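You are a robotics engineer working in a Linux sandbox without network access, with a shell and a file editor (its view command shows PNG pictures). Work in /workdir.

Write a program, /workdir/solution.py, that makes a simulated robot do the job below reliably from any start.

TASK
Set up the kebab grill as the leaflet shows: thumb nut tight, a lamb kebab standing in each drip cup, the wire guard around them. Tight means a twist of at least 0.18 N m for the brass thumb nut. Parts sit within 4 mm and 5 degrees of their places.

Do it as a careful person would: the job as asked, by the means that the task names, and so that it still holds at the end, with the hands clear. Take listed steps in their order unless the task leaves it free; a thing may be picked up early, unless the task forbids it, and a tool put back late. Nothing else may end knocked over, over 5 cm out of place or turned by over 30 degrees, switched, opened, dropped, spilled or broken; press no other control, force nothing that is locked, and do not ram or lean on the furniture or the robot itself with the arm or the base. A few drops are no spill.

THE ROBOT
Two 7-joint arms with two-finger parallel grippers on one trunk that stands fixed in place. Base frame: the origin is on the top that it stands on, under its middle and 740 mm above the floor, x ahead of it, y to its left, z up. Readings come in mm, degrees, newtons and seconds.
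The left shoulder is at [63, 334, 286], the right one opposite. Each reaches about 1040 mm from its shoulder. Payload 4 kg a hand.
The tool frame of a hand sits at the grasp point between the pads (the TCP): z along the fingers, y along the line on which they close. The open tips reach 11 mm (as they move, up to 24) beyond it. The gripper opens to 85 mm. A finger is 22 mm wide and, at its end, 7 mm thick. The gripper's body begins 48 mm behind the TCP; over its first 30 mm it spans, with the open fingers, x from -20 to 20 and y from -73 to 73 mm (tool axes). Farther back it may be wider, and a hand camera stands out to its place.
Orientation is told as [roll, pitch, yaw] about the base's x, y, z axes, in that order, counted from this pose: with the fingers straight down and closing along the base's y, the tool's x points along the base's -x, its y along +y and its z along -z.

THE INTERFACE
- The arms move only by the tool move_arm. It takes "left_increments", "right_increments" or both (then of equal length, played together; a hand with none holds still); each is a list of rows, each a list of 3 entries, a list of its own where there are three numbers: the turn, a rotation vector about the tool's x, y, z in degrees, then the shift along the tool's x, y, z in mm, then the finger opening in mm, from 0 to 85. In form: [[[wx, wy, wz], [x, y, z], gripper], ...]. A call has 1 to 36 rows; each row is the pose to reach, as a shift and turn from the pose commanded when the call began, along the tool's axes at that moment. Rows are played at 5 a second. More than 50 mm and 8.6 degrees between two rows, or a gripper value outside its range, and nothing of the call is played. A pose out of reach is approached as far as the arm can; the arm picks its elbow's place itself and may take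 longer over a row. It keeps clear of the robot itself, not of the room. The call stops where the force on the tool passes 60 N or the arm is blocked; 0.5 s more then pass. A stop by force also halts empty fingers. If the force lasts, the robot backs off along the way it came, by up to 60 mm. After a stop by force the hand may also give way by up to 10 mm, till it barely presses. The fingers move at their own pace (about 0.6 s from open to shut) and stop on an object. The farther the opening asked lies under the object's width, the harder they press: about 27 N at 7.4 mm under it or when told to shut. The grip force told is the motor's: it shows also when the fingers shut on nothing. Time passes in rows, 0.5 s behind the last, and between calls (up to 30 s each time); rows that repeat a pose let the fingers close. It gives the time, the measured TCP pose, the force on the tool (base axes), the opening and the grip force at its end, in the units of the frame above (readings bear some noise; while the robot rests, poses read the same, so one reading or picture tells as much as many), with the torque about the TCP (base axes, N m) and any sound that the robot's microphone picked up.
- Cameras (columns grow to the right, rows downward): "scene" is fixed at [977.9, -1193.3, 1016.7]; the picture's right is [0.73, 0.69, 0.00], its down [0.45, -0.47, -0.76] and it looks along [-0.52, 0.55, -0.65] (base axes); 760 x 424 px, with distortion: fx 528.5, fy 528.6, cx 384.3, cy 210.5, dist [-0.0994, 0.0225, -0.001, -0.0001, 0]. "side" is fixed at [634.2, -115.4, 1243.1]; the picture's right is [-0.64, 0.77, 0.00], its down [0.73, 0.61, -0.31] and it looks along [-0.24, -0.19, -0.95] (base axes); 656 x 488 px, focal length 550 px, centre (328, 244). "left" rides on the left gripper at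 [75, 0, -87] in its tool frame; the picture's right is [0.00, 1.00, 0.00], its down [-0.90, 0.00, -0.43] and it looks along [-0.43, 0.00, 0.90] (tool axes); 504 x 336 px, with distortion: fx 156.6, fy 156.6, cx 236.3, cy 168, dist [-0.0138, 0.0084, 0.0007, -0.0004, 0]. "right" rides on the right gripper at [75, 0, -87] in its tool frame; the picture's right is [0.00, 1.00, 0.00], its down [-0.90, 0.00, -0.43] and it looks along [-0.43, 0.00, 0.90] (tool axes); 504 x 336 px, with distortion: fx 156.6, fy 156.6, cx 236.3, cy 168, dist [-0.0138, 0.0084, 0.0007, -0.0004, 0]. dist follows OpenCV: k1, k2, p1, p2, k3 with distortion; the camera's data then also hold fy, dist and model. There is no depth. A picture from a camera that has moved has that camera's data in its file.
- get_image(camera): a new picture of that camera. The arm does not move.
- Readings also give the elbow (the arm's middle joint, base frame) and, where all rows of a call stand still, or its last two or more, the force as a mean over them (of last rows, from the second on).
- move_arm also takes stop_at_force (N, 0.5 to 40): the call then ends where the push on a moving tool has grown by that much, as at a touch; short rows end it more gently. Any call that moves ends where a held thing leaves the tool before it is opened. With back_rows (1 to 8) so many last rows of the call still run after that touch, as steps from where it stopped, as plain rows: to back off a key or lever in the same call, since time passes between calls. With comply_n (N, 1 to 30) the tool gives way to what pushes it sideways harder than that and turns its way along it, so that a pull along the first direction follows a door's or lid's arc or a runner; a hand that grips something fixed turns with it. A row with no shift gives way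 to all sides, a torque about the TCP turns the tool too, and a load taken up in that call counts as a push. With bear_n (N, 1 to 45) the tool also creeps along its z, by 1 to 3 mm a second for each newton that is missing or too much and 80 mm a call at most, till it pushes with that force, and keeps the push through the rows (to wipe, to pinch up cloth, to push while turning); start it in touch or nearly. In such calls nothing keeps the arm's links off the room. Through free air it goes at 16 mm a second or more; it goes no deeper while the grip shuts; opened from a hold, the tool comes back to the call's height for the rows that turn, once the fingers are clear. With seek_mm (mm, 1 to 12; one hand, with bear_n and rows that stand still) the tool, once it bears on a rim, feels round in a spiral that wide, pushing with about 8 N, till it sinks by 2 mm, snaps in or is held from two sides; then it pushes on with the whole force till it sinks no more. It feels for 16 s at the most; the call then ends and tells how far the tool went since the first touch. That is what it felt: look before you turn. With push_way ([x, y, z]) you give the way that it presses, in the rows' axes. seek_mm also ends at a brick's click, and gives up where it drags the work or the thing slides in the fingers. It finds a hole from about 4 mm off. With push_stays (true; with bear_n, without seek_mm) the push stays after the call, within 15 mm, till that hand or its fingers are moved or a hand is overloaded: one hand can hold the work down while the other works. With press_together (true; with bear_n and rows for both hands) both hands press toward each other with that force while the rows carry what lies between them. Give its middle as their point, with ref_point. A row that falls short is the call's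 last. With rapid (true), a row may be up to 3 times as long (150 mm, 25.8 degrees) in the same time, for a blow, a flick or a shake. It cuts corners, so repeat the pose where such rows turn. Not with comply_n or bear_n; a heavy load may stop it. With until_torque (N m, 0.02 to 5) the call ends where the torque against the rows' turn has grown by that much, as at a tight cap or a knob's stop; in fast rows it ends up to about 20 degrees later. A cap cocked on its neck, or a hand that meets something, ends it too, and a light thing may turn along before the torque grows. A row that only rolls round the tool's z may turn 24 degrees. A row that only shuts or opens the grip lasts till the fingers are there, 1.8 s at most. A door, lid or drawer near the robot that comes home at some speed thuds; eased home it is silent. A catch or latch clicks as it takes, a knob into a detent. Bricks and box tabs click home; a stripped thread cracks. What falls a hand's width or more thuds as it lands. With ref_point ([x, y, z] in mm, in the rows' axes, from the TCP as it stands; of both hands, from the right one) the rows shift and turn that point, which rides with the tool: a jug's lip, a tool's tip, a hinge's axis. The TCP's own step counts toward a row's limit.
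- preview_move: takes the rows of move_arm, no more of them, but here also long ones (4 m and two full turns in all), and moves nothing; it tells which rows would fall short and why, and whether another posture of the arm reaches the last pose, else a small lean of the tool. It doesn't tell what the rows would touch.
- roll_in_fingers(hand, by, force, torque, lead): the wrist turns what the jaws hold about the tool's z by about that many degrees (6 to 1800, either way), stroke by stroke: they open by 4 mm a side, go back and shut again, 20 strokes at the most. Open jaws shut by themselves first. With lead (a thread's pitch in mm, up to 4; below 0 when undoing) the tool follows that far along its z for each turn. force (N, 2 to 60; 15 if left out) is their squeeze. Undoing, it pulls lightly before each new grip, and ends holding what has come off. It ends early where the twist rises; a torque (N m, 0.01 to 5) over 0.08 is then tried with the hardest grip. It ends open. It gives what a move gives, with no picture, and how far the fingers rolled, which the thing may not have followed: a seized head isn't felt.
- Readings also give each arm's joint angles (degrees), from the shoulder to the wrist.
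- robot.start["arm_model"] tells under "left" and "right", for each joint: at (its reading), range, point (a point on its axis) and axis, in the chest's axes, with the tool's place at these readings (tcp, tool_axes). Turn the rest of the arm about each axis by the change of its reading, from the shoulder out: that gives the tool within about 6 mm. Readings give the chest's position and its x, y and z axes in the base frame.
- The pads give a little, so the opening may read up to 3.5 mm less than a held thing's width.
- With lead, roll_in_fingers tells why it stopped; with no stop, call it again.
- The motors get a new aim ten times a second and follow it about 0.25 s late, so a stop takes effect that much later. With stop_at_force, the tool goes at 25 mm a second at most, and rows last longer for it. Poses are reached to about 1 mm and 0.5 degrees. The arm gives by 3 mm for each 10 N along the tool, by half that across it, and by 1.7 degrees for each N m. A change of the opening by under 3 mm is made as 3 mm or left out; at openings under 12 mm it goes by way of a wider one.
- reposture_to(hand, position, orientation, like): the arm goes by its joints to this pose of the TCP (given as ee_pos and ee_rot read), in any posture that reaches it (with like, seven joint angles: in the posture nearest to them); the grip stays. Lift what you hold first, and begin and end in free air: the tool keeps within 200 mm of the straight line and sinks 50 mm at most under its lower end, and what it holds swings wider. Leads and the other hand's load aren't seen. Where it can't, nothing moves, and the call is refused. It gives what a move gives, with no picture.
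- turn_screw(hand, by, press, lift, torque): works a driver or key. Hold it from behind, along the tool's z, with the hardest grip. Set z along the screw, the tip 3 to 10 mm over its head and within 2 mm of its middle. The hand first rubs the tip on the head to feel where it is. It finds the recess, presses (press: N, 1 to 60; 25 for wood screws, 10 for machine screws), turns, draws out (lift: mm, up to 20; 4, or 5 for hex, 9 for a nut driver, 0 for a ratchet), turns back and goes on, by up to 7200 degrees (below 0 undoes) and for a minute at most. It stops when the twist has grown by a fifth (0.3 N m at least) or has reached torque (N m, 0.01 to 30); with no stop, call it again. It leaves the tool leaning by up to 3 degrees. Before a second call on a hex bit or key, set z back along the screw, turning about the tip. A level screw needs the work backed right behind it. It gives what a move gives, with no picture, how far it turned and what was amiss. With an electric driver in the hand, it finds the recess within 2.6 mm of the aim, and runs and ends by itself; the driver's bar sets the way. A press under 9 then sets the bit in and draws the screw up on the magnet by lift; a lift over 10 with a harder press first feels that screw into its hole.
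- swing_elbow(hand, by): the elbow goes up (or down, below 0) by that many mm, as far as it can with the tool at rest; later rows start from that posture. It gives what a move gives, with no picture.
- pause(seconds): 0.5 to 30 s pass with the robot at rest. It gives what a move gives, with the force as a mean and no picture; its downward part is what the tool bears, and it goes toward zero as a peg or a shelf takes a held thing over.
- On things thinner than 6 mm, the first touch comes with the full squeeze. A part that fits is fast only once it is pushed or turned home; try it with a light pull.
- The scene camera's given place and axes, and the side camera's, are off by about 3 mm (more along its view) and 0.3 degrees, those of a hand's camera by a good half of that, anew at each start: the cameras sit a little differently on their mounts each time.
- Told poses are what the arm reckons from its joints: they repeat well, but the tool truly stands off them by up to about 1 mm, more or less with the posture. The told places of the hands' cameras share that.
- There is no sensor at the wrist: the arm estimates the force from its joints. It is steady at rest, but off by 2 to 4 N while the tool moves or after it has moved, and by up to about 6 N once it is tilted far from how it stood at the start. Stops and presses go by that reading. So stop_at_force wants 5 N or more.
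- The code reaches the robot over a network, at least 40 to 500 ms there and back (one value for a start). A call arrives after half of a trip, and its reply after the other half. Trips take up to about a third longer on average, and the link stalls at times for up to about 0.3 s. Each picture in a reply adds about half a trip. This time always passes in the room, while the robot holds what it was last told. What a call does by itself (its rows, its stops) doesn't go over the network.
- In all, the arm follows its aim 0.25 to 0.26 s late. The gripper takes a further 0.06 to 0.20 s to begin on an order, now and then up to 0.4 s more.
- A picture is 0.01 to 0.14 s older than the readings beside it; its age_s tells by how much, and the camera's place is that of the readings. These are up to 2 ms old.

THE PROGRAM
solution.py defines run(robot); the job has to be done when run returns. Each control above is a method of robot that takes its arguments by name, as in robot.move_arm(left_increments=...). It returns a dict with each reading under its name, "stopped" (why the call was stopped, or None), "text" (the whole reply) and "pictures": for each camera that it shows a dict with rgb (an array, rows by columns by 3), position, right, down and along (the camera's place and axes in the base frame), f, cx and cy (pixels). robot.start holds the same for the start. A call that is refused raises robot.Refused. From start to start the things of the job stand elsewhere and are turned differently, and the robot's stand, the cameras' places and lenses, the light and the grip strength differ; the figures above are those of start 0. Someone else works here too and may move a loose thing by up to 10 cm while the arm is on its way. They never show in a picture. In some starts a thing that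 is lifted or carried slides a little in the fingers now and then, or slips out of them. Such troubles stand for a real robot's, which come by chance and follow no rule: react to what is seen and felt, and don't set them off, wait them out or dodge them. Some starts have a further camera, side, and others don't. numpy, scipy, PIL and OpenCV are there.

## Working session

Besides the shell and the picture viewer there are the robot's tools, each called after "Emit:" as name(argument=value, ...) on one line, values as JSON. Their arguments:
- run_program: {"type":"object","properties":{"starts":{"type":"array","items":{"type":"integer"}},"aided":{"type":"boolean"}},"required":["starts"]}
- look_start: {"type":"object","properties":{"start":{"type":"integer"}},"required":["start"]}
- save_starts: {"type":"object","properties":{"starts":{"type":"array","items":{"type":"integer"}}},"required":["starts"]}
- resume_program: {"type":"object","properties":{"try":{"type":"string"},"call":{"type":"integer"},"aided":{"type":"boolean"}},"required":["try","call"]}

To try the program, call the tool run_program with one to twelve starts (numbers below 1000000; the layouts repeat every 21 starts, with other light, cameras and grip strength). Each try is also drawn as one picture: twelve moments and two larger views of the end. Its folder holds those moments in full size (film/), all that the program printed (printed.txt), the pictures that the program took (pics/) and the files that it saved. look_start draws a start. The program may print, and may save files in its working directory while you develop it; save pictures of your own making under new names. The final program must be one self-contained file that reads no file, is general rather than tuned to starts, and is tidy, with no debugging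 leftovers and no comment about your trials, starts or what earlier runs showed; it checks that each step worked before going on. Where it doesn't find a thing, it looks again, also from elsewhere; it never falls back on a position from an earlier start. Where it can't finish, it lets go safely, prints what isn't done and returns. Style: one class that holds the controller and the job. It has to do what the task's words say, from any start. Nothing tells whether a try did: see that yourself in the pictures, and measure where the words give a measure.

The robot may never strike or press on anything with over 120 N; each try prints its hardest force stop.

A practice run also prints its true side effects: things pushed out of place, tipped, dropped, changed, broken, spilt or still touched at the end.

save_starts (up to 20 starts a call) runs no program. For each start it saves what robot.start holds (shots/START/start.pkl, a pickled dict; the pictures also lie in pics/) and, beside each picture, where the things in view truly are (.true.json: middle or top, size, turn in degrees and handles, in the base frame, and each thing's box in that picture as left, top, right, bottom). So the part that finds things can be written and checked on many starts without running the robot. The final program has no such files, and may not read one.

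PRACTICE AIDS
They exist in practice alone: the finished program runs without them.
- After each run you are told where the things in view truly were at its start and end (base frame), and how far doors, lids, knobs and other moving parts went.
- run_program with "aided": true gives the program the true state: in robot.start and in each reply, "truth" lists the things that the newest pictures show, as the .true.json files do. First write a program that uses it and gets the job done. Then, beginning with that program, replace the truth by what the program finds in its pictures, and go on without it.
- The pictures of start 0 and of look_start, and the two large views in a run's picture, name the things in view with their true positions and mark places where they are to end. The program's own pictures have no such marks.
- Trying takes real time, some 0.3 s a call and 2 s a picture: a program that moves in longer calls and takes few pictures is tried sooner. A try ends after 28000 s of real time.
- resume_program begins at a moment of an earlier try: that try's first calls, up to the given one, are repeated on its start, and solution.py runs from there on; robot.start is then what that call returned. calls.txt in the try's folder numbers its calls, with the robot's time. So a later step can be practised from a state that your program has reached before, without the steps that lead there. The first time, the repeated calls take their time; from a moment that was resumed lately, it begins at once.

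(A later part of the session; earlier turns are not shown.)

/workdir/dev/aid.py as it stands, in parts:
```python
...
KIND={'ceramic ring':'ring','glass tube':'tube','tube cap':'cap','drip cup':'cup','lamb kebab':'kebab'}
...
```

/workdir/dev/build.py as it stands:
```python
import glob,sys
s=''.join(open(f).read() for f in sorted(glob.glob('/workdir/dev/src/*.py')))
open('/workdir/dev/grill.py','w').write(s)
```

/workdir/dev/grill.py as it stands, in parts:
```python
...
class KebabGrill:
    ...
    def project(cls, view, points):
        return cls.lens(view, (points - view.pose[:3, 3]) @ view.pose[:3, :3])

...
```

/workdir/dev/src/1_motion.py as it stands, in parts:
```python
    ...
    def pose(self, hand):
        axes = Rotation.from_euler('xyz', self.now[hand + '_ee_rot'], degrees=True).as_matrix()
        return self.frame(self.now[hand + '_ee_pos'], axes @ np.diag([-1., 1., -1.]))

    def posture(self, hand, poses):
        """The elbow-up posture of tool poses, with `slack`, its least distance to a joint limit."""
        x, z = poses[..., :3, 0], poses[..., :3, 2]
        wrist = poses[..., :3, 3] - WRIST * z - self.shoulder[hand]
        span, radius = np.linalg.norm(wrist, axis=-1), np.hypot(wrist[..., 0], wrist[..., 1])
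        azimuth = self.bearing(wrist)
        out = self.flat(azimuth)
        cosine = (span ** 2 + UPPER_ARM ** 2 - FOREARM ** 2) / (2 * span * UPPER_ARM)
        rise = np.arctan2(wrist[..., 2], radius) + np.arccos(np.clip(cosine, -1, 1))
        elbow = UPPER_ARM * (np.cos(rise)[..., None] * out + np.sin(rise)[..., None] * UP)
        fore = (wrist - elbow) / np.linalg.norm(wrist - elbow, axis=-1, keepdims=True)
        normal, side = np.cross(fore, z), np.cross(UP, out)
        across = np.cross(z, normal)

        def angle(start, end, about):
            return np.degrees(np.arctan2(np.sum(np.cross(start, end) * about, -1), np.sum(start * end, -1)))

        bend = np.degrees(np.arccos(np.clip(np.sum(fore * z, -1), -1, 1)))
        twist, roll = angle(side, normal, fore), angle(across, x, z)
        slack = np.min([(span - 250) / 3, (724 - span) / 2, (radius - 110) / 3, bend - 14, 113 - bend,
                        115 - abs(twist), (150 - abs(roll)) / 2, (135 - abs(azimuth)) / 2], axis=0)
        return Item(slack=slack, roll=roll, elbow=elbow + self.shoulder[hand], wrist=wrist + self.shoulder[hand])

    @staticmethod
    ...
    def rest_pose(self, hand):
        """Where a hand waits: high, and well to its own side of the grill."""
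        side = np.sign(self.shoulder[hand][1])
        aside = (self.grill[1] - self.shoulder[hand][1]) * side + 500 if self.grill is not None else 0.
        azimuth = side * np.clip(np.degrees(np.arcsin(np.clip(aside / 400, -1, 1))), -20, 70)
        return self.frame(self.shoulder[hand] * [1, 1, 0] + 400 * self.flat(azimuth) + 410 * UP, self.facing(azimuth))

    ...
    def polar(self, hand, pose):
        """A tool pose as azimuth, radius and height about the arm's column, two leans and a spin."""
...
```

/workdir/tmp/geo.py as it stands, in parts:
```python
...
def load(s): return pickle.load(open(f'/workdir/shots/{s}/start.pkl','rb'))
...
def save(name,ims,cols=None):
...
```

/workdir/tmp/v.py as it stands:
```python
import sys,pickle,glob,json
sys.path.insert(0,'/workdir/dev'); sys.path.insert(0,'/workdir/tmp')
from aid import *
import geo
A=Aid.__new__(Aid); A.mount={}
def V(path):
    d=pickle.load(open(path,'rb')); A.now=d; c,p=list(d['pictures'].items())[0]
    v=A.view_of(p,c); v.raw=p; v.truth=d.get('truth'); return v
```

Emit:
run_program(starts=[2,3,4,5,6,8,9,11,13,16], aided=true)

```text
start 2: the program ran to its end; ended at 174 s after 100 calls; force stops 0; side effects: none; picture: runs/021_start2/film.png
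truly, at the start (base frame, mm): orange grill base middle [243.0, -292.0, 102.0], turned 89.0 degrees; ceramic ring middle [145.0, -490.0, 14.0], turned 110.0 degrees; glass tube middle [245.0, -841.0, 23.0], turned 180.0 degrees; tube cap middle [223.0, -524.0, 17.0], turned -95.0 degrees; drip cup middle [404.0, -757.0, 21.0], turned 179.0 degrees; lamb kebab middle [383.0, -129.0, 100.0], turned 90.0 degrees; drip cup middle [417.0, -627.0, 27.0], turned -69.0 degrees; lamb kebab middle [323.0, -132.0, 100.0], turned 140.0 degrees; drip cup middle [375.0, -553.0, 27.0], turned 90.0 degrees; lamb kebab middle [263.0, -129.0, 100.0], turned -170.0 degrees; drip cup middle [450.0, -313.0, 17.0], turned -48.0 degrees; lamb kebab middle [207.0, -133.0, 100.0], turned -120.0 degrees; drip cup middle [321.0, -639.0, 27.0], turned 62.0 degrees; lamb kebab middle [357.0, -81.0, 100.0], turned -70.0 degrees; drip cup middle [156.0, -613.0, 22.0], turned -175.0 degrees; lamb kebab middle [297.0, -77.0, 100.0], turned -20.0 degrees
truly, at the end (base frame, mm): orange grill base middle [243.0, -292.0, 102.0], turned 89.0 degrees; ceramic ring middle [145.0, -490.0, 14.0], turned 110.0 degrees; glass tube middle [245.0, -841.0, 23.0], turned 180.0 degrees; tube cap middle [223.0, -524.0, 17.0], turned -95.0 degrees; drip cup middle [404.0, -757.0, 21.0], turned 179.0 degrees; lamb kebab middle [383.0, -129.0, 100.0], turned 90.0 degrees; drip cup middle [417.0, -627.0, 27.0], turned -69.0 degrees; lamb kebab middle [323.0, -132.0, 100.0], turned 140.0 degrees; drip cup middle [375.0, -553.0, 27.0], turned 90.0 degrees; lamb kebab middle [263.0, -129.0, 100.0], turned -170.0 degrees; drip cup middle [450.0, -313.0, 17.0], turned -48.0 degrees; lamb kebab middle [207.0, -133.0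, 100.0], turned -120.0 degrees; drip cup middle [321.0, -639.0, 27.0], turned 62.0 degrees; lamb kebab middle [357.0, -81.0, 100.0], turned -70.0 degrees; drip cup middle [156.0, -613.0, 22.0], turned -175.0 degrees; lamb kebab middle [297.0, -77.0, 100.0], turned -20.0 degrees
[]

start 3: the program ran to its end; ended at 86 s after 88 calls; force stops 0; side effects: none; picture: runs/021_start3/film.png
truly, at the start (base frame, mm): orange grill base middle [195.0, 150.0, 102.0], turned 90.0 degrees; ceramic ring middle [165.0, -29.0, 19.0], turned 90.0 degrees; glass tube middle [204.0, -246.0, 75.0], turned -99.0 degrees; tube cap middle [165.0, -103.0, 17.0], turned 90.0 degrees; drip cup middle [273.0, -268.0, 27.0], turned 82.0 degrees; lamb kebab middle [333.0, 321.0, 100.0], turned 90.0 degrees; drip cup middle [222.0, -350.0, 17.0], turned 28.0 degrees; lamb kebab middle [273.0, 318.0, 100.0], turned 140.0 degrees; drip cup middle [325.0, -103.0, 27.0], turned 90.0 degrees; lamb kebab middle [213.0, 321.0, 100.0], turned -170.0 degrees; drip cup middle [403.0, -72.0, 17.0], turned 38.0 degrees; lamb kebab middle [157.0, 317.0, 100.0], turned -120.0 degrees; drip cup middle [85.0, -162.0, 17.0], turned 118.0 degrees; lamb kebab middle [307.0, 369.0, 100.0], turned -70.0 degrees; drip cup middle [245.0, -177.0, 27.0], turned 90.0 degrees; lamb kebab middle [247.0, 373.0, 100.0], turned -20.0 degrees
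truly, at the end (base frame, mm): orange grill base middle [195.0, 150.0, 102.0], turned 90.0 degrees; ceramic ring middle [165.0, -29.0, 19.0], turned 90.0 degrees; glass tube middle [204.0, -246.0, 75.0], turned -99.0 degrees; tube cap middle [165.0, -103.0, 17.0], turned 90.0 degrees; drip cup middle [273.0, -268.0, 27.0], turned 82.0 degrees; lamb kebab middle [333.0, 321.0, 100.0], turned 90.0 degrees; drip cup middle [222.0, -350.0, 17.0], turned 28.0 degrees; lamb kebab middle [273.0, 318.0, 100.0], turned 140.0 degrees; drip cup middle [325.0, -103.0, 27.0], turned 90.0 degrees; lamb kebab middle [213.0, 321.0, 100.0], turned -170.0 degrees; drip cup middle [403.0, -72.0, 17.0], turned 38.0 degrees; lamb kebab middle [157.0, 317.0, 100.0], turned -120.0 degrees; drip cup middle [85.0, -162.0, 17.0], turned 118.0 degrees; lamb kebab middle [307.0, 369.0, 100.0], turned -70.0 degrees; drip cup middle [245.0, -177.0, 27.0], turned 90.0 degrees; lamb kebab middle [247.0, 373.0, 100.0], turned -20.0 degrees
['v: row 1 steps farther than a row can; nothing moved', 'calright: row 1 steps farther than a row can; nothing moved', 'calright: row 1 steps farther than a row can; nothing moved', 'calright: row 1 steps farther than a row can; nothing moved', 'calright: row 1 steps farther than a row can; nothing moved', 'calleft: the right hand did not get there', 'calleft: the right hand did not get there', 'calleft: the right hand did not get there', 'calleft: the right hand did not get there', 'far: the right hand did not get there', 'far: the right hand did not get there', 'far: the right hand did not get there', 'far: the right hand did not get there', 'kebab: the right hand did not get there', 'kebab: the right hand did not get there', 'kebab: the right hand did not get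 there', 'survey: row 1 steps farther than a row can; nothing moved', 'survey: the right hand did not get there', 'survey: row 1 steps farther than a row can; nothing moved', 'survey: the right hand did not get there', 'survey: the right hand did not get there', 'survey: the right hand did not get there', 'ring: the right hand did not get there', 'ringhover: the right hand did not get there', 'tube: the right hand did not get there', 'cap: the right hand did not get there', 'caphover: the right hand did not get there', 'cup: the right hand did not get there', 'cuphover: the right hand did not get there', 'cup: the right hand did not get there', 'cuphover: the right hand did not get there', 'cup: the right hand did not get there', 'cuphover: the right hand did not get there', 'cup: the right hand did not get there', 'cuphover: the right hand did not get there', 'cup: the right hand did not get there', 'cuphover: the right hand did not get there', 'cup: the right hand did not get there', 'cuphover: the right hand did not get there']

start 4: the program ran to its end; ended at 159 s after 98 calls; force stops 0; side effects: none; picture: runs/021_start4/film.png
truly, at the start (base frame, mm): orange grill base middle [343.0, -292.0, 102.0], turned 94.0 degrees; ceramic ring middle [315.0, -479.0, 19.0], turned 90.0 degrees; glass tube middle [244.0, -732.0, 65.0], turned -50.0 degrees; tube cap middle [242.0, -498.0, 7.0], turned 178.0 degrees; drip cup middle [526.0, -753.0, 22.0], turned -82.0 degrees; lamb kebab middle [483.0, -129.0, 100.0], turned 90.0 degrees; drip cup middle [451.0, -764.0, 17.0], turned -137.0 degrees; lamb kebab middle [423.0, -132.0, 100.0], turned 140.0 degrees; drip cup middle [537.0, -564.0, 18.0], turned 19.0 degrees; lamb kebab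 middle [363.0, -129.0, 100.0], turned -170.0 degrees; drip cup middle [551.0, -452.0, 17.0], turned -176.0 degrees; lamb kebab middle [307.0, -133.0, 100.0], turned -120.0 degrees; drip cup middle [362.0, -729.0, 27.0], turned -120.0 degrees; lamb kebab middle [457.0, -81.0, 100.0], turned -70.0 degrees; drip cup middle [446.0, -649.0, 27.0], turned -11.0 degrees; lamb kebab middle [397.0, -77.0, 100.0], turned -20.0 degrees
truly, at the end (base frame, mm): orange grill base middle [343.0, -292.0, 102.0], turned 94.0 degrees; ceramic ring middle [315.0, -479.0, 19.0], turned 90.0 degrees; glass tube middle [244.0, -732.0, 65.0], turned -50.0 degrees; tube cap middle [242.0, -498.0, 7.0], turned 178.0 degrees; drip cup middle [526.0, -753.0, 22.0], turned -82.0 degrees; lamb kebab middle [483.0, -129.0, 100.0], turned 90.0 degrees; drip cup middle [451.0, -764.0, 17.0], turned -137.0 degrees; lamb kebab middle [423.0, -132.0, 100.0], turned 140.0 degrees; drip cup middle [537.0, -564.0, 18.0], turned 19.0 degrees; lamb kebab middle [363.0, -129.0, 100.0], turned -170.0 degrees; drip cup middle [551.0, -452.0, 17.0], turned -176.0 degrees; lamb kebab middle [307.0, -133.0, 100.0], turned -120.0 degrees; drip cup middle [362.0, -729.0, 27.0], turned -120.0 degrees; lamb kebab middle [457.0, -81.0, 100.0], turned -70.0 degrees; drip cup middle [446.0, -649.0, 27.0], turned -11.0 degrees; lamb kebab middle [397.0, -77.0, 100.0], turned -20.0 degrees
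[]

start 5: the program ran to its end; ended at 245 s after 121 calls; force stops 0; side effects: none; picture: runs/021_start5/film.png
truly, at the start (base frame, mm): orange grill base middle [245.0, 0.0, 102.0], turned 90.0 degrees; ceramic ring middle [215.0, -179.0, 19.0], turned 90.0 degrees; glass tube middle [274.0, -487.0, 65.0], turned -142.0 degrees; tube cap middle [152.0, -268.0, 9.0], turned 178.0 degrees; drip cup middle [401.0, -390.0, 27.0], turned -177.0 degrees; lamb kebab middle [383.0, 171.0, 100.0], turned 90.0 degrees; drip cup middle [372.0, -493.0, 17.0], turned 128.0 degrees; lamb kebab middle [323.0, 168.0, 100.0], turned 140.0 degrees; drip cup middle [375.0, -253.0, 27.0], turned 90.0 degrees; lamb kebab middle [263.0, 171.0, 100.0], turned -170.0 degrees; drip cup middle [436.0, -151.0, 21.0], turned -103.0 degrees; lamb kebab middle [207.0, 167.0, 100.0], turned -120.0 degrees; drip cup middle [279.0, -397.0, 27.0], turned 94.0 degrees; lamb kebab middle [357.0, 219.0, 100.0], turned -70.0 degrees; drip cup middle [176.0, -341.0, 27.0], turned -175.0 degrees; lamb kebab middle [297.0, 223.0, 100.0], turned -20.0 degrees
truly, at the end (base frame, mm): orange grill base middle [245.0, 0.0, 102.0], turned 90.0 degrees; ceramic ring middle [215.0, -179.0, 19.0], turned 90.0 degrees; glass tube middle [274.0, -487.0, 65.0], turned -142.0 degrees; tube cap middle [152.0, -268.0, 9.0], turned 178.0 degrees; drip cup middle [401.0, -390.0, 27.0], turned -177.0 degrees; lamb kebab middle [383.0, 171.0, 100.0], turned 90.0 degrees; drip cup middle [372.0, -493.0, 17.0], turned 128.0 degrees; lamb kebab middle [323.0, 168.0, 100.0], turned 140.0 degrees; drip cup middle [375.0, -253.0, 27.0], turned 90.0 degrees; lamb kebab middle [263.0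, 171.0, 100.0], turned -170.0 degrees; drip cup middle [436.0, -151.0, 21.0], turned -103.0 degrees; lamb kebab middle [207.0, 167.0, 100.0], turned -120.0 degrees; drip cup middle [279.0, -397.0, 27.0], turned 94.0 degrees; lamb kebab middle [357.0, 219.0, 100.0], turned -70.0 degrees; drip cup middle [176.0, -341.0, 27.0], turned -175.0 degrees; lamb kebab middle [297.0, 223.0, 100.0], turned -20.0 degrees
[]

start 6: the program ran to its end; ended at 164 s after 98 calls; force stops 0; side effects: none; picture: runs/021_start6/film.png
truly, at the start (base frame, mm): orange grill base middle [244.0, -301.0, 102.0], turned 90.0 degrees; ceramic ring middle [215.0, -479.0, 19.0], turned 90.0 degrees; glass tube middle [66.0, -629.0, 22.0], turned -86.0 degrees; tube cap middle [145.0, -540.0, 7.0], turned -118.0 degrees; drip cup middle [300.0, -699.0, 27.0], turned 134.0 degrees; lamb kebab middle [383.0, -129.0, 100.0], turned 90.0 degrees; drip cup middle [216.0, -780.0, 17.0], turned 109.0 degrees; lamb kebab middle [323.0, -132.0, 100.0], turned 140.0 degrees; drip cup middle [375.0, -553.0, 27.0], turned 90.0 degrees; lamb kebab middle [263.0, -129.0, 100.0], turned -170.0 degrees; drip cup middle [437.0, -491.0, 18.0], turned 178.0 degrees; lamb kebab middle [207.0, -133.0, 100.0], turned -120.0 degrees; drip cup middle [315.0, -781.0, 17.0], turned 132.0 degrees; lamb kebab middle [357.0, -81.0, 100.0], turned -70.0 degrees; drip cup middle [295.0, -627.0, 27.0], turned 90.0 degrees; lamb kebab middle [297.0, -77.0, 100.0], turned -20.0 degrees
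truly, at the end (base frame, mm): orange grill base middle [244.0, -301.0, 102.0], turned 90.0 degrees; ceramic ring middle [215.0, -479.0, 19.0], turned 90.0 degrees; glass tube middle [66.0, -629.0, 22.0], turned -86.0 degrees; tube cap middle [145.0, -540.0, 7.0], turned -118.0 degrees; drip cup middle [300.0, -699.0, 27.0], turned 134.0 degrees; lamb kebab middle [383.0, -129.0, 100.0], turned 90.0 degrees; drip cup middle [216.0, -780.0, 17.0], turned 109.0 degrees; lamb kebab middle [323.0, -132.0, 100.0], turned 140.0 degrees; drip cup middle [375.0, -553.0, 27.0], turned 90.0 degrees; lamb kebab middle [263.0, -129.0, 100.0], turned -170.0 degrees; drip cup middle [437.0, -491.0, 18.0], turned 178.0 degrees; lamb kebab middle [207.0, -133.0, 100.0], turned -120.0 degrees; drip cup middle [315.0, -781.0, 17.0], turned 132.0 degrees; lamb kebab middle [357.0, -81.0, 100.0], turned -70.0 degrees; drip cup middle [295.0, -627.0, 27.0], turned 90.0 degrees; lamb kebab middle [297.0, -77.0, 100.0], turned -20.0 degrees
[]

start 8: the program ran to its end; ended at 170 s after 97 calls; force stops 0; side effects: none; picture: runs/021_start8/film.png
truly, at the start (base frame, mm): orange grill base middle [245.0, -300.0, 102.0], turned 90.0 degrees; ceramic ring middle [142.0, -583.0, 9.0], turned -47.0 degrees; glass tube middle [232.0, -697.0, 75.0], turned -167.0 degrees; tube cap middle [151.0, -489.0, 9.0], turned -49.0 degrees; drip cup middle [408.0, -757.0, 18.0], turned -129.0 degrees; lamb kebab middle [384.0, -134.0, 100.0], turned 87.0 degrees; drip cup middle [228.0, -789.0, 17.0], turned -59.0 degrees; lamb kebab middle [324.0, -133.0, 100.0], turned 137.0 degrees; drip cup middle [434.0, -548.0, 22.0], turned 97.0 degrees; lamb kebab middle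 [264.0, -127.0, 100.0], turned -173.0 degrees; drip cup middle [442.0, -359.0, 17.0], turned 5.0 degrees; lamb kebab middle [208.0, -128.0, 100.0], turned -123.0 degrees; drip cup middle [311.0, -717.0, 27.0], turned 113.0 degrees; lamb kebab middle [361.0, -85.0, 100.0], turned -73.0 degrees; drip cup middle [152.0, -667.0, 18.0], turned 62.0 degrees; lamb kebab middle [302.0, -77.0, 100.0], turned -23.0 degrees
truly, at the end (base frame, mm): orange grill base middle [245.0, -300.0, 102.0], turned 90.0 degrees; ceramic ring middle [142.0, -583.0, 9.0], turned -47.0 degrees; glass tube middle [232.0, -697.0, 75.0], turned -167.0 degrees; tube cap middle [151.0, -489.0, 9.0], turned -49.0 degrees; drip cup middle [408.0, -757.0, 18.0], turned -129.0 degrees; lamb kebab middle [384.0, -134.0, 100.0], turned 87.0 degrees; drip cup middle [228.0, -789.0, 17.0], turned -59.0 degrees; lamb kebab middle [324.0, -133.0, 100.0], turned 137.0 degrees; drip cup middle [434.0, -548.0, 22.0], turned 97.0 degrees; lamb kebab middle [264.0, -127.0, 100.0], turned -173.0 degrees; drip cup middle [442.0, -359.0, 17.0], turned 5.0 degrees; lamb kebab middle [208.0, -128.0, 100.0], turned -123.0 degrees; drip cup middle [311.0, -717.0, 27.0], turned 113.0 degrees; lamb kebab middle [361.0, -85.0, 100.0], turned -73.0 degrees; drip cup middle [152.0, -667.0, 18.0], turned 62.0 degrees; lamb kebab middle [302.0, -77.0, 100.0], turned -23.0 degrees
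['cap: no clear way for the left hand']

start 9: the program ran to its end; ended at 212 s after 100 calls; force stops 0; side effects: none; picture: runs/021_start9/film.png
truly, at the start (base frame, mm): orange grill base middle [244.0, -309.0, 102.0], turned 88.0 degrees; ceramic ring middle [215.0, -479.0, 19.0], turned 90.0 degrees; glass tube middle [230.0, -661.0, 75.0], turned 178.0 degrees; tube cap middle [172.0, -555.0, 17.0], turned -111.0 degrees; drip cup middle [153.0, -741.0, 18.0], turned -149.0 degrees; lamb kebab middle [383.0, -129.0, 100.0], turned 90.0 degrees; drip cup middle [375.0, -627.0, 27.0], turned 90.0 degrees; lamb kebab middle [323.0, -132.0, 100.0], turned 140.0 degrees; drip cup middle [375.0, -553.0, 27.0], turned 90.0 degrees; lamb kebab middle [263.0, -129.0, 100.0], turned -170.0 degrees; drip cup middle [455.0, -422.0, 17.0], turned -71.0 degrees; lamb kebab middle [207.0, -133.0, 100.0], turned -120.0 degrees; drip cup middle [286.0, -769.0, 17.0], turned 53.0 degrees; lamb kebab middle [357.0, -81.0, 100.0], turned -70.0 degrees; drip cup middle [381.0, -755.0, 22.0], turned 180.0 degrees; lamb kebab middle [297.0, -77.0, 100.0], turned -20.0 degrees
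truly, at the end (base frame, mm): orange grill base middle [244.0, -309.0, 102.0], turned 88.0 degrees; ceramic ring middle [215.0, -479.0, 19.0], turned 90.0 degrees; glass tube middle [230.0, -661.0, 75.0], turned 178.0 degrees; tube cap middle [172.0, -555.0, 17.0], turned -111.0 degrees; drip cup middle [153.0, -741.0, 18.0], turned -149.0 degrees; lamb kebab middle [383.0, -129.0, 100.0], turned 90.0 degrees; drip cup middle [375.0, -627.0, 27.0], turned 90.0 degrees; lamb kebab middle [323.0, -132.0, 100.0], turned 140.0 degrees; drip cup middle [375.0, -553.0, 27.0], turned 90.0 degrees; lamb kebab middle [263.0, -129.0, 100.0], turned -170.0 degrees; drip cup middle [455.0, -422.0, 17.0], turned -71.0 degrees; lamb kebab middle [207.0, -133.0, 100.0], turned -120.0 degrees; drip cup middle [286.0, -769.0, 17.0], turned 53.0 degrees; lamb kebab middle [357.0, -81.0, 100.0], turned -70.0 degrees; drip cup middle [381.0, -755.0, 22.0], turned 180.0 degrees; lamb kebab middle [297.0, -77.0, 100.0], turned -20.0 degrees
[]

start 11: the program ran to its end; ended at 242 s after 121 calls; force stops 0; side effects: none; picture: runs/021_start11/film.png
truly, at the start (base frame, mm): orange grill base middle [245.0, 200.0, 102.0], turned 90.0 degrees; ceramic ring middle [144.0, 7.0, 9.0], turned 175.0 degrees; glass tube middle [283.0, -202.0, 75.0], turned -21.0 degrees; tube cap middle [220.0, -72.0, 17.0], turned -120.0 degrees; drip cup middle [437.0, -199.0, 18.0], turned -56.0 degrees; lamb kebab middle [383.0, 371.0, 100.0], turned 90.0 degrees; drip cup middle [396.0, -297.0, 17.0], turned -101.0 degrees; lamb kebab middle [323.0, 368.0, 100.0], turned 140.0 degrees; drip cup middle [434.0, -93.0, 22.0], turned -129.0 degrees; lamb kebab middle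 [263.0, 371.0, 100.0], turned -170.0 degrees; drip cup middle [434.0, 11.0, 22.0], turned 102.0 degrees; lamb kebab middle [207.0, 367.0, 100.0], turned -120.0 degrees; drip cup middle [226.0, -274.0, 17.0], turned -166.0 degrees; lamb kebab middle [357.0, 419.0, 100.0], turned -70.0 degrees; drip cup middle [145.0, -259.0, 17.0], turned -6.0 degrees; lamb kebab middle [297.0, 423.0, 100.0], turned -20.0 degrees
truly, at the end (base frame, mm): orange grill base middle [245.0, 200.0, 102.0], turned 90.0 degrees; ceramic ring middle [144.0, 7.0, 9.0], turned 175.0 degrees; glass tube middle [283.0, -202.0, 75.0], turned -21.0 degrees; tube cap middle [220.0, -72.0, 17.0], turned -120.0 degrees; drip cup middle [437.0, -199.0, 18.0], turned -56.0 degrees; lamb kebab middle [383.0, 371.0, 100.0], turned 90.0 degrees; drip cup middle [396.0, -297.0, 17.0], turned -101.0 degrees; lamb kebab middle [323.0, 368.0, 100.0], turned 140.0 degrees; drip cup middle [434.0, -93.0, 22.0], turned -129.0 degrees; lamb kebab middle [263.0, 371.0, 100.0], turned -170.0 degrees; drip cup middle [434.0, 11.0, 22.0], turned 102.0 degrees; lamb kebab middle [207.0, 367.0, 100.0], turned -120.0 degrees; drip cup middle [226.0, -274.0, 17.0], turned -166.0 degrees; lamb kebab middle [357.0, 419.0, 100.0], turned -70.0 degrees; drip cup middle [145.0, -259.0, 17.0], turned -6.0 degrees; lamb kebab middle [297.0, 423.0, 100.0], turned -20.0 degrees
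[]

start 13: the program ran to its end; ended at 162 s after 97 calls; force stops 0; side effects: none; picture: runs/021_start13/film.png
truly, at the start (base frame, mm): orange grill base middle [345.0, -300.0, 102.0], turned 90.0 degrees; ceramic ring middle [315.0, -479.0, 19.0], turned 90.0 degrees; glass tube middle [362.0, -693.0, 75.0], turned -137.0 degrees; tube cap middle [279.0, -550.0, 17.0], turned 163.0 degrees; drip cup middle [233.0, -630.0, 17.0], turned 138.0 degrees; lamb kebab middle [483.0, -129.0, 100.0], turned 90.0 degrees; drip cup middle [443.0, -627.0, 27.0], turned -139.0 degrees; lamb kebab middle [423.0, -132.0, 100.0], turned 140.0 degrees; drip cup middle [509.0, -557.0, 27.0], turned -88.0 degrees; lamb kebab middle [363.0, -129.0, 100.0], turned -170.0 degrees; drip cup middle [533.0, -486.0, 22.0], turned -129.0 degrees; lamb kebab middle [307.0, -133.0, 100.0], turned -120.0 degrees; drip cup middle [477.0, -728.0, 27.0], turned 1.0 degrees; lamb kebab middle [457.0, -81.0, 100.0], turned -70.0 degrees; drip cup middle [327.0, -781.0, 17.0], turned 70.0 degrees; lamb kebab middle [397.0, -77.0, 100.0], turned -20.0 degrees
truly, at the end (base frame, mm): orange grill base middle [345.0, -300.0, 102.0], turned 90.0 degrees; ceramic ring middle [315.0, -479.0, 19.0], turned 90.0 degrees; glass tube middle [362.0, -693.0, 75.0], turned -137.0 degrees; tube cap middle [279.0, -550.0, 17.0], turned 163.0 degrees; drip cup middle [233.0, -630.0, 17.0], turned 138.0 degrees; lamb kebab middle [483.0, -129.0, 100.0], turned 90.0 degrees; drip cup middle [443.0, -627.0, 27.0], turned -139.0 degrees; lamb kebab middle [423.0, -132.0, 100.0], turned 140.0 degrees; drip cup middle [509.0, -557.0, 27.0], turned -88.0 degrees; lamb kebab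 middle [363.0, -129.0, 100.0], turned -170.0 degrees; drip cup middle [533.0, -486.0, 22.0], turned -129.0 degrees; lamb kebab middle [307.0, -133.0, 100.0], turned -120.0 degrees; drip cup middle [477.0, -728.0, 27.0], turned 1.0 degrees; lamb kebab middle [457.0, -81.0, 100.0], turned -70.0 degrees; drip cup middle [327.0, -781.0, 17.0], turned 70.0 degrees; lamb kebab middle [397.0, -77.0, 100.0], turned -20.0 degrees
[]

start 16: the program ran to its end; ended at 184 s after 103 calls; force stops 0; side effects: none; picture: runs/021_start16/film.png
truly, at the start (base frame, mm): orange grill base middle [245.0, 600.0, 102.0], turned 90.0 degrees; ceramic ring middle [215.0, 421.0, 19.0], turned 90.0 degrees; glass tube middle [215.0, 199.0, 75.0], turned 90.0 degrees; tube cap middle [155.0, 350.0, 12.0], turned 79.0 degrees; drip cup middle [391.0, 161.0, 27.0], turned -108.0 degrees; lamb kebab middle [383.0, 771.0, 100.0], turned 90.0 degrees; drip cup middle [143.0, 196.0, 17.0], turned 180.0 degrees; lamb kebab middle [323.0, 768.0, 100.0], turned 140.0 degrees; drip cup middle [385.0, 303.0, 27.0], turned 92.0 degrees; lamb kebab middle [263.0, 771.0, 100.0], turned -170.0 degrees; drip cup middle [435.0, 637.0, 17.0], turned 153.0 degrees; lamb kebab middle [207.0, 767.0, 100.0], turned -120.0 degrees; drip cup middle [187.0, 126.0, 17.0], turned 158.0 degrees; lamb kebab middle [357.0, 819.0, 100.0], turned -70.0 degrees; drip cup middle [271.0, 121.0, 17.0], turned -57.0 degrees; lamb kebab middle [297.0, 823.0, 100.0], turned -20.0 degrees
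truly, at the end (base frame, mm): orange grill base middle [245.0, 600.0, 102.0], turned 90.0 degrees; ceramic ring middle [215.0, 421.0, 19.0], turned 90.0 degrees; glass tube middle [215.0, 199.0, 75.0], turned 90.0 degrees; tube cap middle [155.0, 350.0, 12.0], turned 79.0 degrees; drip cup middle [391.0, 161.0, 27.0], turned -108.0 degrees; lamb kebab middle [383.0, 771.0, 100.0], turned 90.0 degrees; drip cup middle [143.0, 196.0, 17.0], turned 180.0 degrees; lamb kebab middle [323.0, 768.0, 100.0], turned 140.0 degrees; drip cup middle [385.0, 303.0, 27.0], turned 92.0 degrees; lamb kebab middle [263.0, 771.0, 100.0], turned -170.0 degrees; drip cup middle [435.0, 637.0, 17.0], turned 153.0 degrees; lamb kebab middle [207.0, 767.0, 100.0], turned -120.0 degrees; drip cup middle [187.0, 126.0, 17.0], turned 158.0 degrees; lamb kebab middle [357.0, 819.0, 100.0], turned -70.0 degrees; drip cup middle [271.0, 121.0, 17.0], turned -57.0 degrees; lamb kebab middle [297.0, 823.0, 100.0], turned -20.0 degrees
[]
```

```bash
cd /workdir; head -20 runs/021_start3/calls.txt; cd tmp; python - <<'E'
from v import *
A.shoulder={'left':np.array([60,330,285.8]),'right':np.array([60,-330,285.8])}
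s=geo.load(3); A.now=s; A.grill=np.array([195,150,0.])
for h in HANDS: print(h,s[h+'_ee_pos'],s[h+'_ee_rot'],s[h+'_joint angles'],A.polar(h,A.pose(h)),A.posture(h,A.pose(h)).slack,'rest',A.polar(h,A.rest_pose(h)))
for f in sorted(glob.glob('../runs/021_start3/*.pkl'))[:3]:
    v=V(f); d=A.now
    for h in HANDS: print(f[-12:],h,d[h+'_ee_pos'],d[h+'_ee_rot'],d[h+'_joint angles'])
for k in range(20):
    s=geo.load(k); A.now=s
    print(k,[(np.round(s[h+'_ee_pos']).astype(int).tolist(),np.round(s[h+'_joint angles']).astype(int).tolist(),int(np.linalg.norm(A.posture(h,A.pose(h)).elbow-s[h+'_elbow']))) for h in HANDS])
E
```

```text
1 3.9 s move_arm
2 7.6 s move_arm
3 9.9 s move_arm
4 10.8 s swing_elbow
5 11.1 s get_image
6 12.4 s move_arm
7 13.3 s swing_elbow
8 14.3 s move_arm
9 15.3 s swing_elbow
10 16.3 s move_arm
11 17.2 s swing_elbow
12 18.2 s move_arm
13 19.2 s swing_elbow
14 20.1 s move_arm
15 21.1 s swing_elbow
16 22.0 s move_arm
17 22.9 s swing_elbow
18 23.8 s move_arm
19 24.8 s swing_elbow
20 25.6 s move_arm
left [459.3, 27.0, 368.7] [0.0, 0.0, 0.0] [32.1, 26.9, -9.2, 60.4, 4.2, 93.0, 139.9] [ -37.19  501.25  368.7     0.      0.   -142.81] 3.5961215081853197 rest [ 53.13 400.   410.     0.     0.     0.  ]
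right [438.0, -383.0, 290.0] [0.0, -0.1, -0.1] [115.9, -43.5, 80.9, 98.5, 42.8, 89.9, 141.6] [  -7.98  381.7   290.      0.01   -0.1  -172.12] -11.051398425101326 rest [ -2.87 400.   410.     0.     0.    -0.  ]
01_fixed.pkl left [299.6, 649.8, 409.6] [0.1, 0.0, -127.0] [-15.9, 14.5, 51.7, 75.5, -11.5, 95.3, 12.6]
01_fixed.pkl right [444.0, -371.6, 325.7] [-0.2, -0.2, 54.0] [129.6, -62.5, 56.9, 92.6, 57.2, 117.3, 175.3]
0 [([536, -88, 283], [37, 51, -16, 33, 12, 97, 134], 30), ([411, -630, 259], [-34, 23, 10, 87, -4, 71, -136], 13)]
1 [([458, -43, 369], [44, 34, 3, 49, -2, 98, 138], 0), ([347, -523, 360], [-17, 4, 19, 93, -2, 83, -144], 3)]
2 [([459, -22, 368], [36, 32, -12, 52, 6, 96, 135], 27), ([168, -663, 339], [-56, 5, 18, 95, -2, 80, -106], 5)]
3 [([459, 27, 369], [32, 27, -9, 60, 4, 93, 140], 22), ([438, -383, 290], [116, -44, 81, 98, 43, 90, 142], 267)]
4 [([535, -94, 275], [43, 50, 4, 34, -3, 96, 140], 0), ([356, -516, 336], [-6, 5, 30, 96, -3, 79, -144], 14)]
5 [([458, -46, 369], [44, 34, 3, 48, -2, 98, 138], 1), ([418, -621, 269], [-29, 23, 16, 86, -6, 72, -135], 23)]
6 [([540, -62, 284], [40, 47, 4, 40, -3, 94, 142], 0), ([408, -575, 361], [-10, 17, 36, 79, -10, 87, -135], 48)]
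7 [([459, -29, 370], [37, 33, -12, 51, 6, 97, 134], 27), ([468, -589, 270], [-16, 26, 26, 81, -12, 75, -138], 46)]
8 [([543, -17, 306], [32, 42, -8, 45, 6, 93, 142], 21), ([67, -680, 344], [-64, 5, 28, 95, -2, 81, -88], 12)]
9 [([451, -91, 316], [43, 39, -10, 50, 6, 92, 130], 25), ([397, -485, 297], [9, 11, 41, 99, -8, 73, -146], 40)]
10 [([540, -53, 287], [35, 46, -10, 41, 7, 93, 138], 24), ([379, -489, 312], [-1, 7, 30, 99, -4, 75, -149], 18)]
11 [([448, 104, 298], [9, 23, -31, 83, 12, 77, 139], 63), ([476, -261, 292], [-32, 29, -64, 88, 27, 79, 145], 143)]
12 [([72, 806, 298], [-63, 26, 41, 79, -17, 80, -76], 76), ([371, 61, 238], [51, 29, -1, 81, 1, 70, 128], 8)]
13 [([453, -85, 291], [42, 38, -10, 56, 6, 87, 130], 26), ([452, -518, 282], [2, 21, 39, 90, -13, 74, -141], 63)]
14 [([369, -75, 344], [50, 28, -4, 63, 2, 89, 126], 13), ([411, -630, 314], [-29, 21, 18, 79, -6, 80, -134], 25)]
15 [([460, -16, 369], [40, 31, -1, 53, 1, 96, 139], 7), ([447, -469, 337], [19, 18, 54, 86, -14, 83, -145], 78)]
16 [([168, 663, 357], [-49, 5, 26, 93, -2, 83, -105], 9), ([376, 12, 302], [47, 22, 0, 80, 0, 78, 133], 6)]
17 [([536, -87, 278], [37, 50, -16, 35, 12, 96, 134], 32), ([70, -806, 269], [-73, 25, 24, 83, -10, 74, -82], 42)]
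18 [([456, -62, 369], [46, 36, 4, 45, -2, 100, 136], 0), ([439, -611, 303], [-20, 24, 26, 79, -10, 80, -134], 42)]
19 [([452, -83, 288], [51, 37, 10, 57, -6, 86, 138], 15), ([452, -602, 268], [-22, 25, 21, 83, -9, 74, -137], 35)]
```

View /workdir/runs/021_start3/film.png

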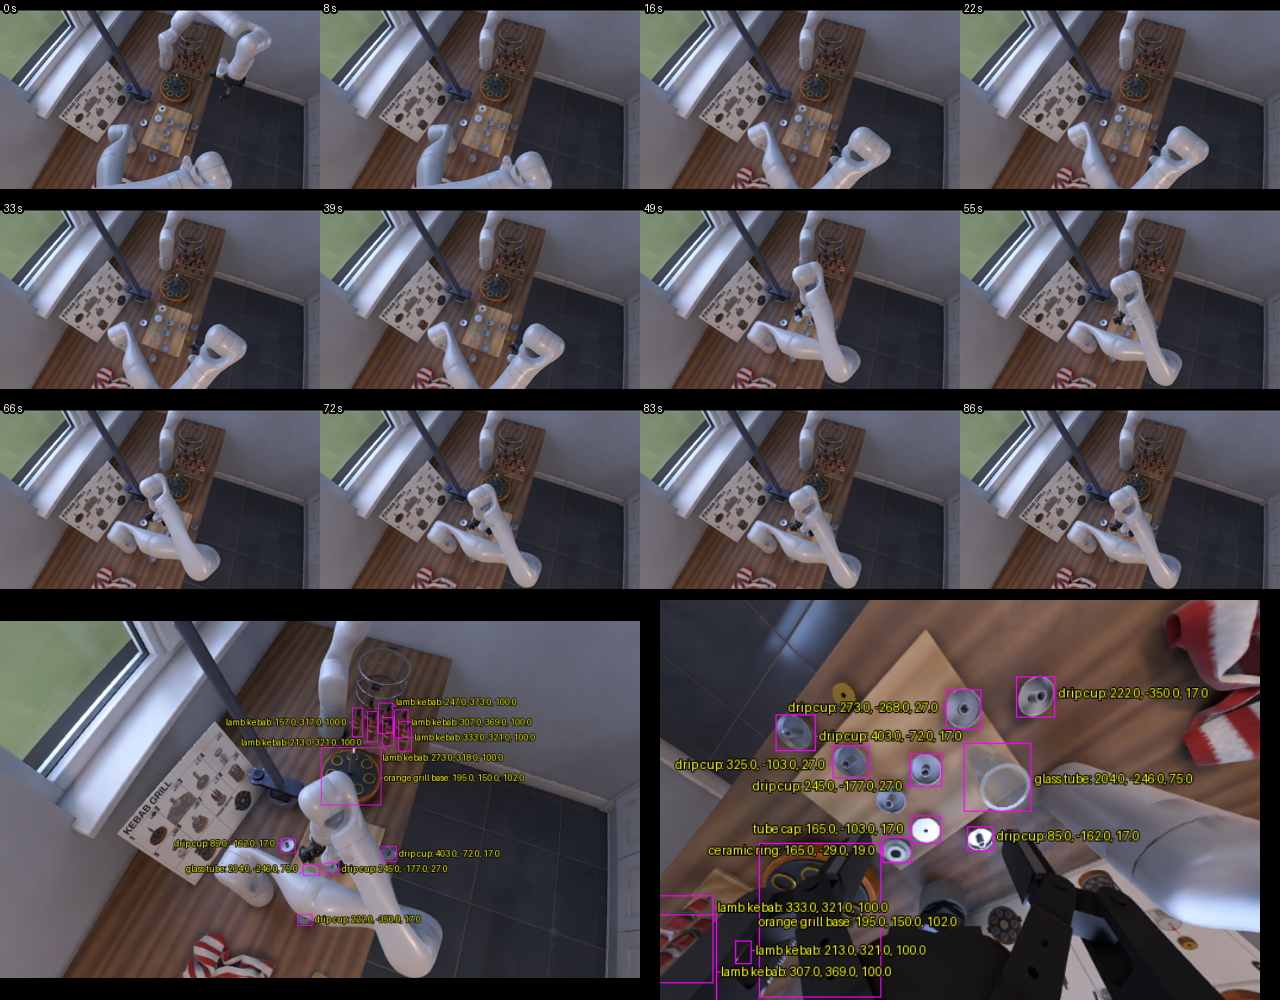

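```bash
cd /workdir; python - <<'E'
p='dev/src/1_motion.py'; s=open(p).read()
s=s.replace('''        return Item(slack=slack, roll=roll, elbow=elbow + self.shoulder[hand], wrist=wrist + self.shoulder[hand])
''','''        mirror = np.sign(self.shoulder[hand][1])
        fold = np.degrees(rise - np.arctan2(fore[..., 2], np.sum(fore * out, -1)))
        joints = [-mirror * azimuth, 90 - np.degrees(rise), 0., fold, mirror * twist, bend, mirror * roll]
        return Item(slack=slack, roll=roll, joints=joints,
                    elbow=elbow + self.shoulder[hand], wrist=wrist + self.shoulder[hand])
''')
open(p,'w').write(s)
E
python dev/build.py; cd tmp; python - <<'E'
from v import *
A.shoulder={'left':np.array([60,330,285.8]),'right':np.array([60,-330,285.8])}
for f in sorted(glob.glob('../runs/021_start11/*.pkl'))[1::3]:
    v=V(f); h=v.camera; d=A.now; m=A.posture(h,A.pose(h))
    print(h,np.round(d[h+'_joint angles']).astype(int),np.round(m.joints).astype(int),int(np.linalg.norm(m.elbow-d[h+'_elbow'])))
E
ls ../runs/021_start11 | tr '\n' ' '; cat mont.py
```

```text
right [  61   39  -20   63   12   80 -128] [  71   37    0   64    0   80 -120] 49
right [ 65  38 -12  63   7  80 115] [ 71  37   0  64   0  79 120] 32
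left [ 10  -1 -24 118   0  63 -39] [ 35  -1   0 118   0  63 -40] 1
left [-73  13  -8  94  -8  69  68] [-67  12   0  94 -10  70  70] 15
left [-42  10 -40 111   8  62  29] [ -7   7   0 112   0  61  37] 45
left [  36    8  -57  114   19   64 -101] [ 88   3   0 115  12  62 -93] 47
left [ 56  30 -18  80  20  70 -78] [ 67  29   0  80  10  68 -70] 46
right [ 56  25  -2 125 -17  32 107] [ 58  25   0 125 -19  32 108] 10
left [ 60  42 -14  66   9  72  77] [67 41  0 67  0 72 83] 39
left [ 40  57 -12  56   0  67  89] [ 45  57   0  56 -11  68  94] 35
right [ 16  36  18 102 -11  66   7] [  4  35   0 101  -2  65  -3] 46
left [ 67  37  21 100  -4  43 -77] [ 53  36   0 100  14  44 -93] 54
right [ 13  18  26 140 -29  46 -12] [ -8  17   0 140 -21  42 -23] 40
001_fixed.pkl 002_calright.pkl 003_calright.pkl 004_calright.pkl 005_calright.pkl 006_calleft.pkl 007_calleft.pkl 008_calleft.pkl 009_calleft.pkl 010_far.pkl 011_far.pkl 012_far.pkl 013_far.pkl 014_kebab.pkl 015_kebab.pkl 016_kebab.pkl 017_survey.pkl 018_survey.pkl 019_survey.pkl 020_survey.pkl 021_survey.pkl 022_survey.pkl 023_ring.pkl 024_ringhover.pkl 025_tube.pkl 026_tubehover.pkl 027_cap.pkl 028_caphover.pkl 029_cup.pkl 030_cuphover.pkl 031_cup.pkl 032_cuphover.pkl 033_cup.pkl 034_cuphover.pkl 035_cup.pkl 036_cuphover.pkl 037_cup.pkl 038_cuphover.pkl 039_cup.pkl 040_cuphover.pkl calls.txt film film.png pics printed.txt solution.py truth.json import sys,pickle
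from PIL import Image
# usage: mont.py out cols scale file[:x0,y0,x1,y1][@rot] ...
out,cols,sc=sys.argv[1],int(sys.argv[2]),float(sys.argv[3])
ims=[]
for a in sys.argv[4:]:
    rot=0
    if '@' in a: a,rot=a.split('@'); rot=int(rot)
    box=None
    if ':' in a: a,box=a.split(':'); box=tuple(map(int,box.split(',')))
    if a.endswith('.pkl'):
        d=pickle.load(open(a,'rb')); im=Image.fromarray(list(d['pictures'].values())[0]['rgb'])
    else: im=Image.open(a).convert('RGB')
    if box: im=im.crop(box)
    im=im.resize((int(im.width*sc),int(im.height*sc)),Image.BICUBIC)
    if rot: im=im.rotate(rot,expand=True)
    ims.append(im)
w=max(i.width for i in ims);h=max(i.height for i in ims)
W=Image.new('RGB',(w*cols,h*((len(ims)+cols-1)//cols)))
for k,i in enumerate(ims): W.paste(i,((k%cols)*w,(k//cols)*h))
W.save(out)
```

```bash
cd /workdir/tmp; python mont.py a.png 3 1.0 ../runs/021_start11/01[789]*.pkl ../runs/021_start11/02[012]*.pkl $(ls ../runs/021_start4/*survey.pkl | sed -n '3,5p') $(ls ../runs/021_start9/*survey.pkl | sed -n '2,4p')
```

```text
(no output)
```

View /workdir/tmp/a.png

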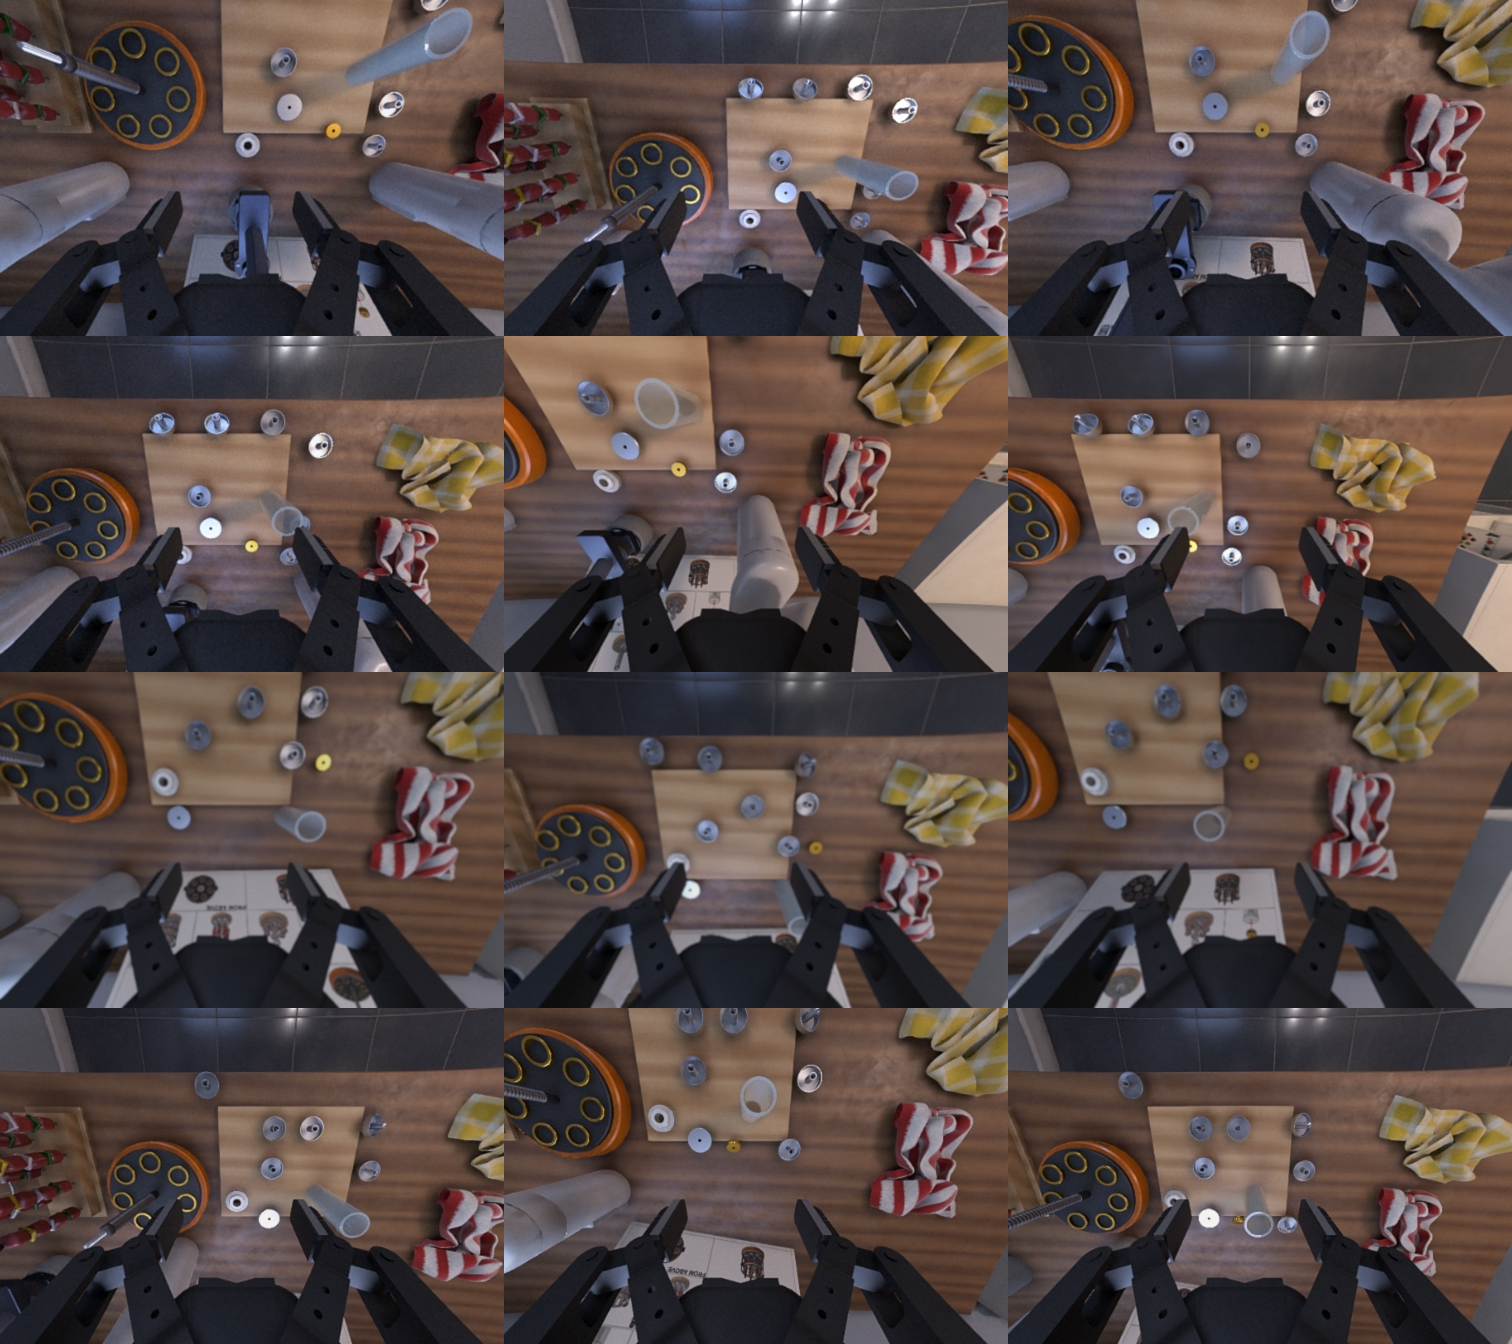

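```bash
cd /workdir/tmp; cat > data.py <<'E'
from v import *
import cv2
A.shoulder={'left':np.array([60,330,285.8]),'right':np.array([60,-330,285.8])}
RUNS=[f'021_start{k}' for k in (2,4,5,6,8,9,11,13,16)]
def truth(run): return json.load(open(f'/workdir/runs/{run}/truth.json'))
def files(run,tag): return sorted(glob.glob(f'/workdir/runs/{run}/*_{tag}.pkl'))
def crop(v,c,half=32,sc=4):
    d=np.linalg.norm(c-v.pose[:3,3]); u=A.project(v,np.array(c,float)); 
    im=cv2.getRectSubPix(np.ascontiguousarray(v.rgb),(2*half+1,2*half+1),tuple(map(float,u)))
    return cv2.resize(im,None,fx=sc,fy=sc,interpolation=cv2.INTER_CUBIC).clip(0,255).astype(np.uint8)
def near(v,kind):
    c=[t for t in v.truth if KIND.get(t['name'])==kind]
    return min(c,key=lambda t:np.linalg.norm(np.array(t['centre'])-v.tool[:3,3]))
E
python - <<'E'
from data import *
ims=[]
for tag in ('ring','ringhover','cap','caphover'):
    for r in RUNS:
        f=files(r,tag)
        if not f: ims.append(np.zeros((10,10,3),np.uint8)); continue
        v=V(f[0]); ims.append(crop(v,np.array(near(v,tag.replace('hover',''))['centre']),32,2.6))
for k in (0,2):
  for tag in ('cup','cuphover'):
    for r in RUNS:
        v=V(files(r,tag)[k]); ims.append(crop(v,np.array(near(v,'cup')['centre']),32,2.6))
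geo.save('a.png',ims,9)
E
```

```text
(no output)
```

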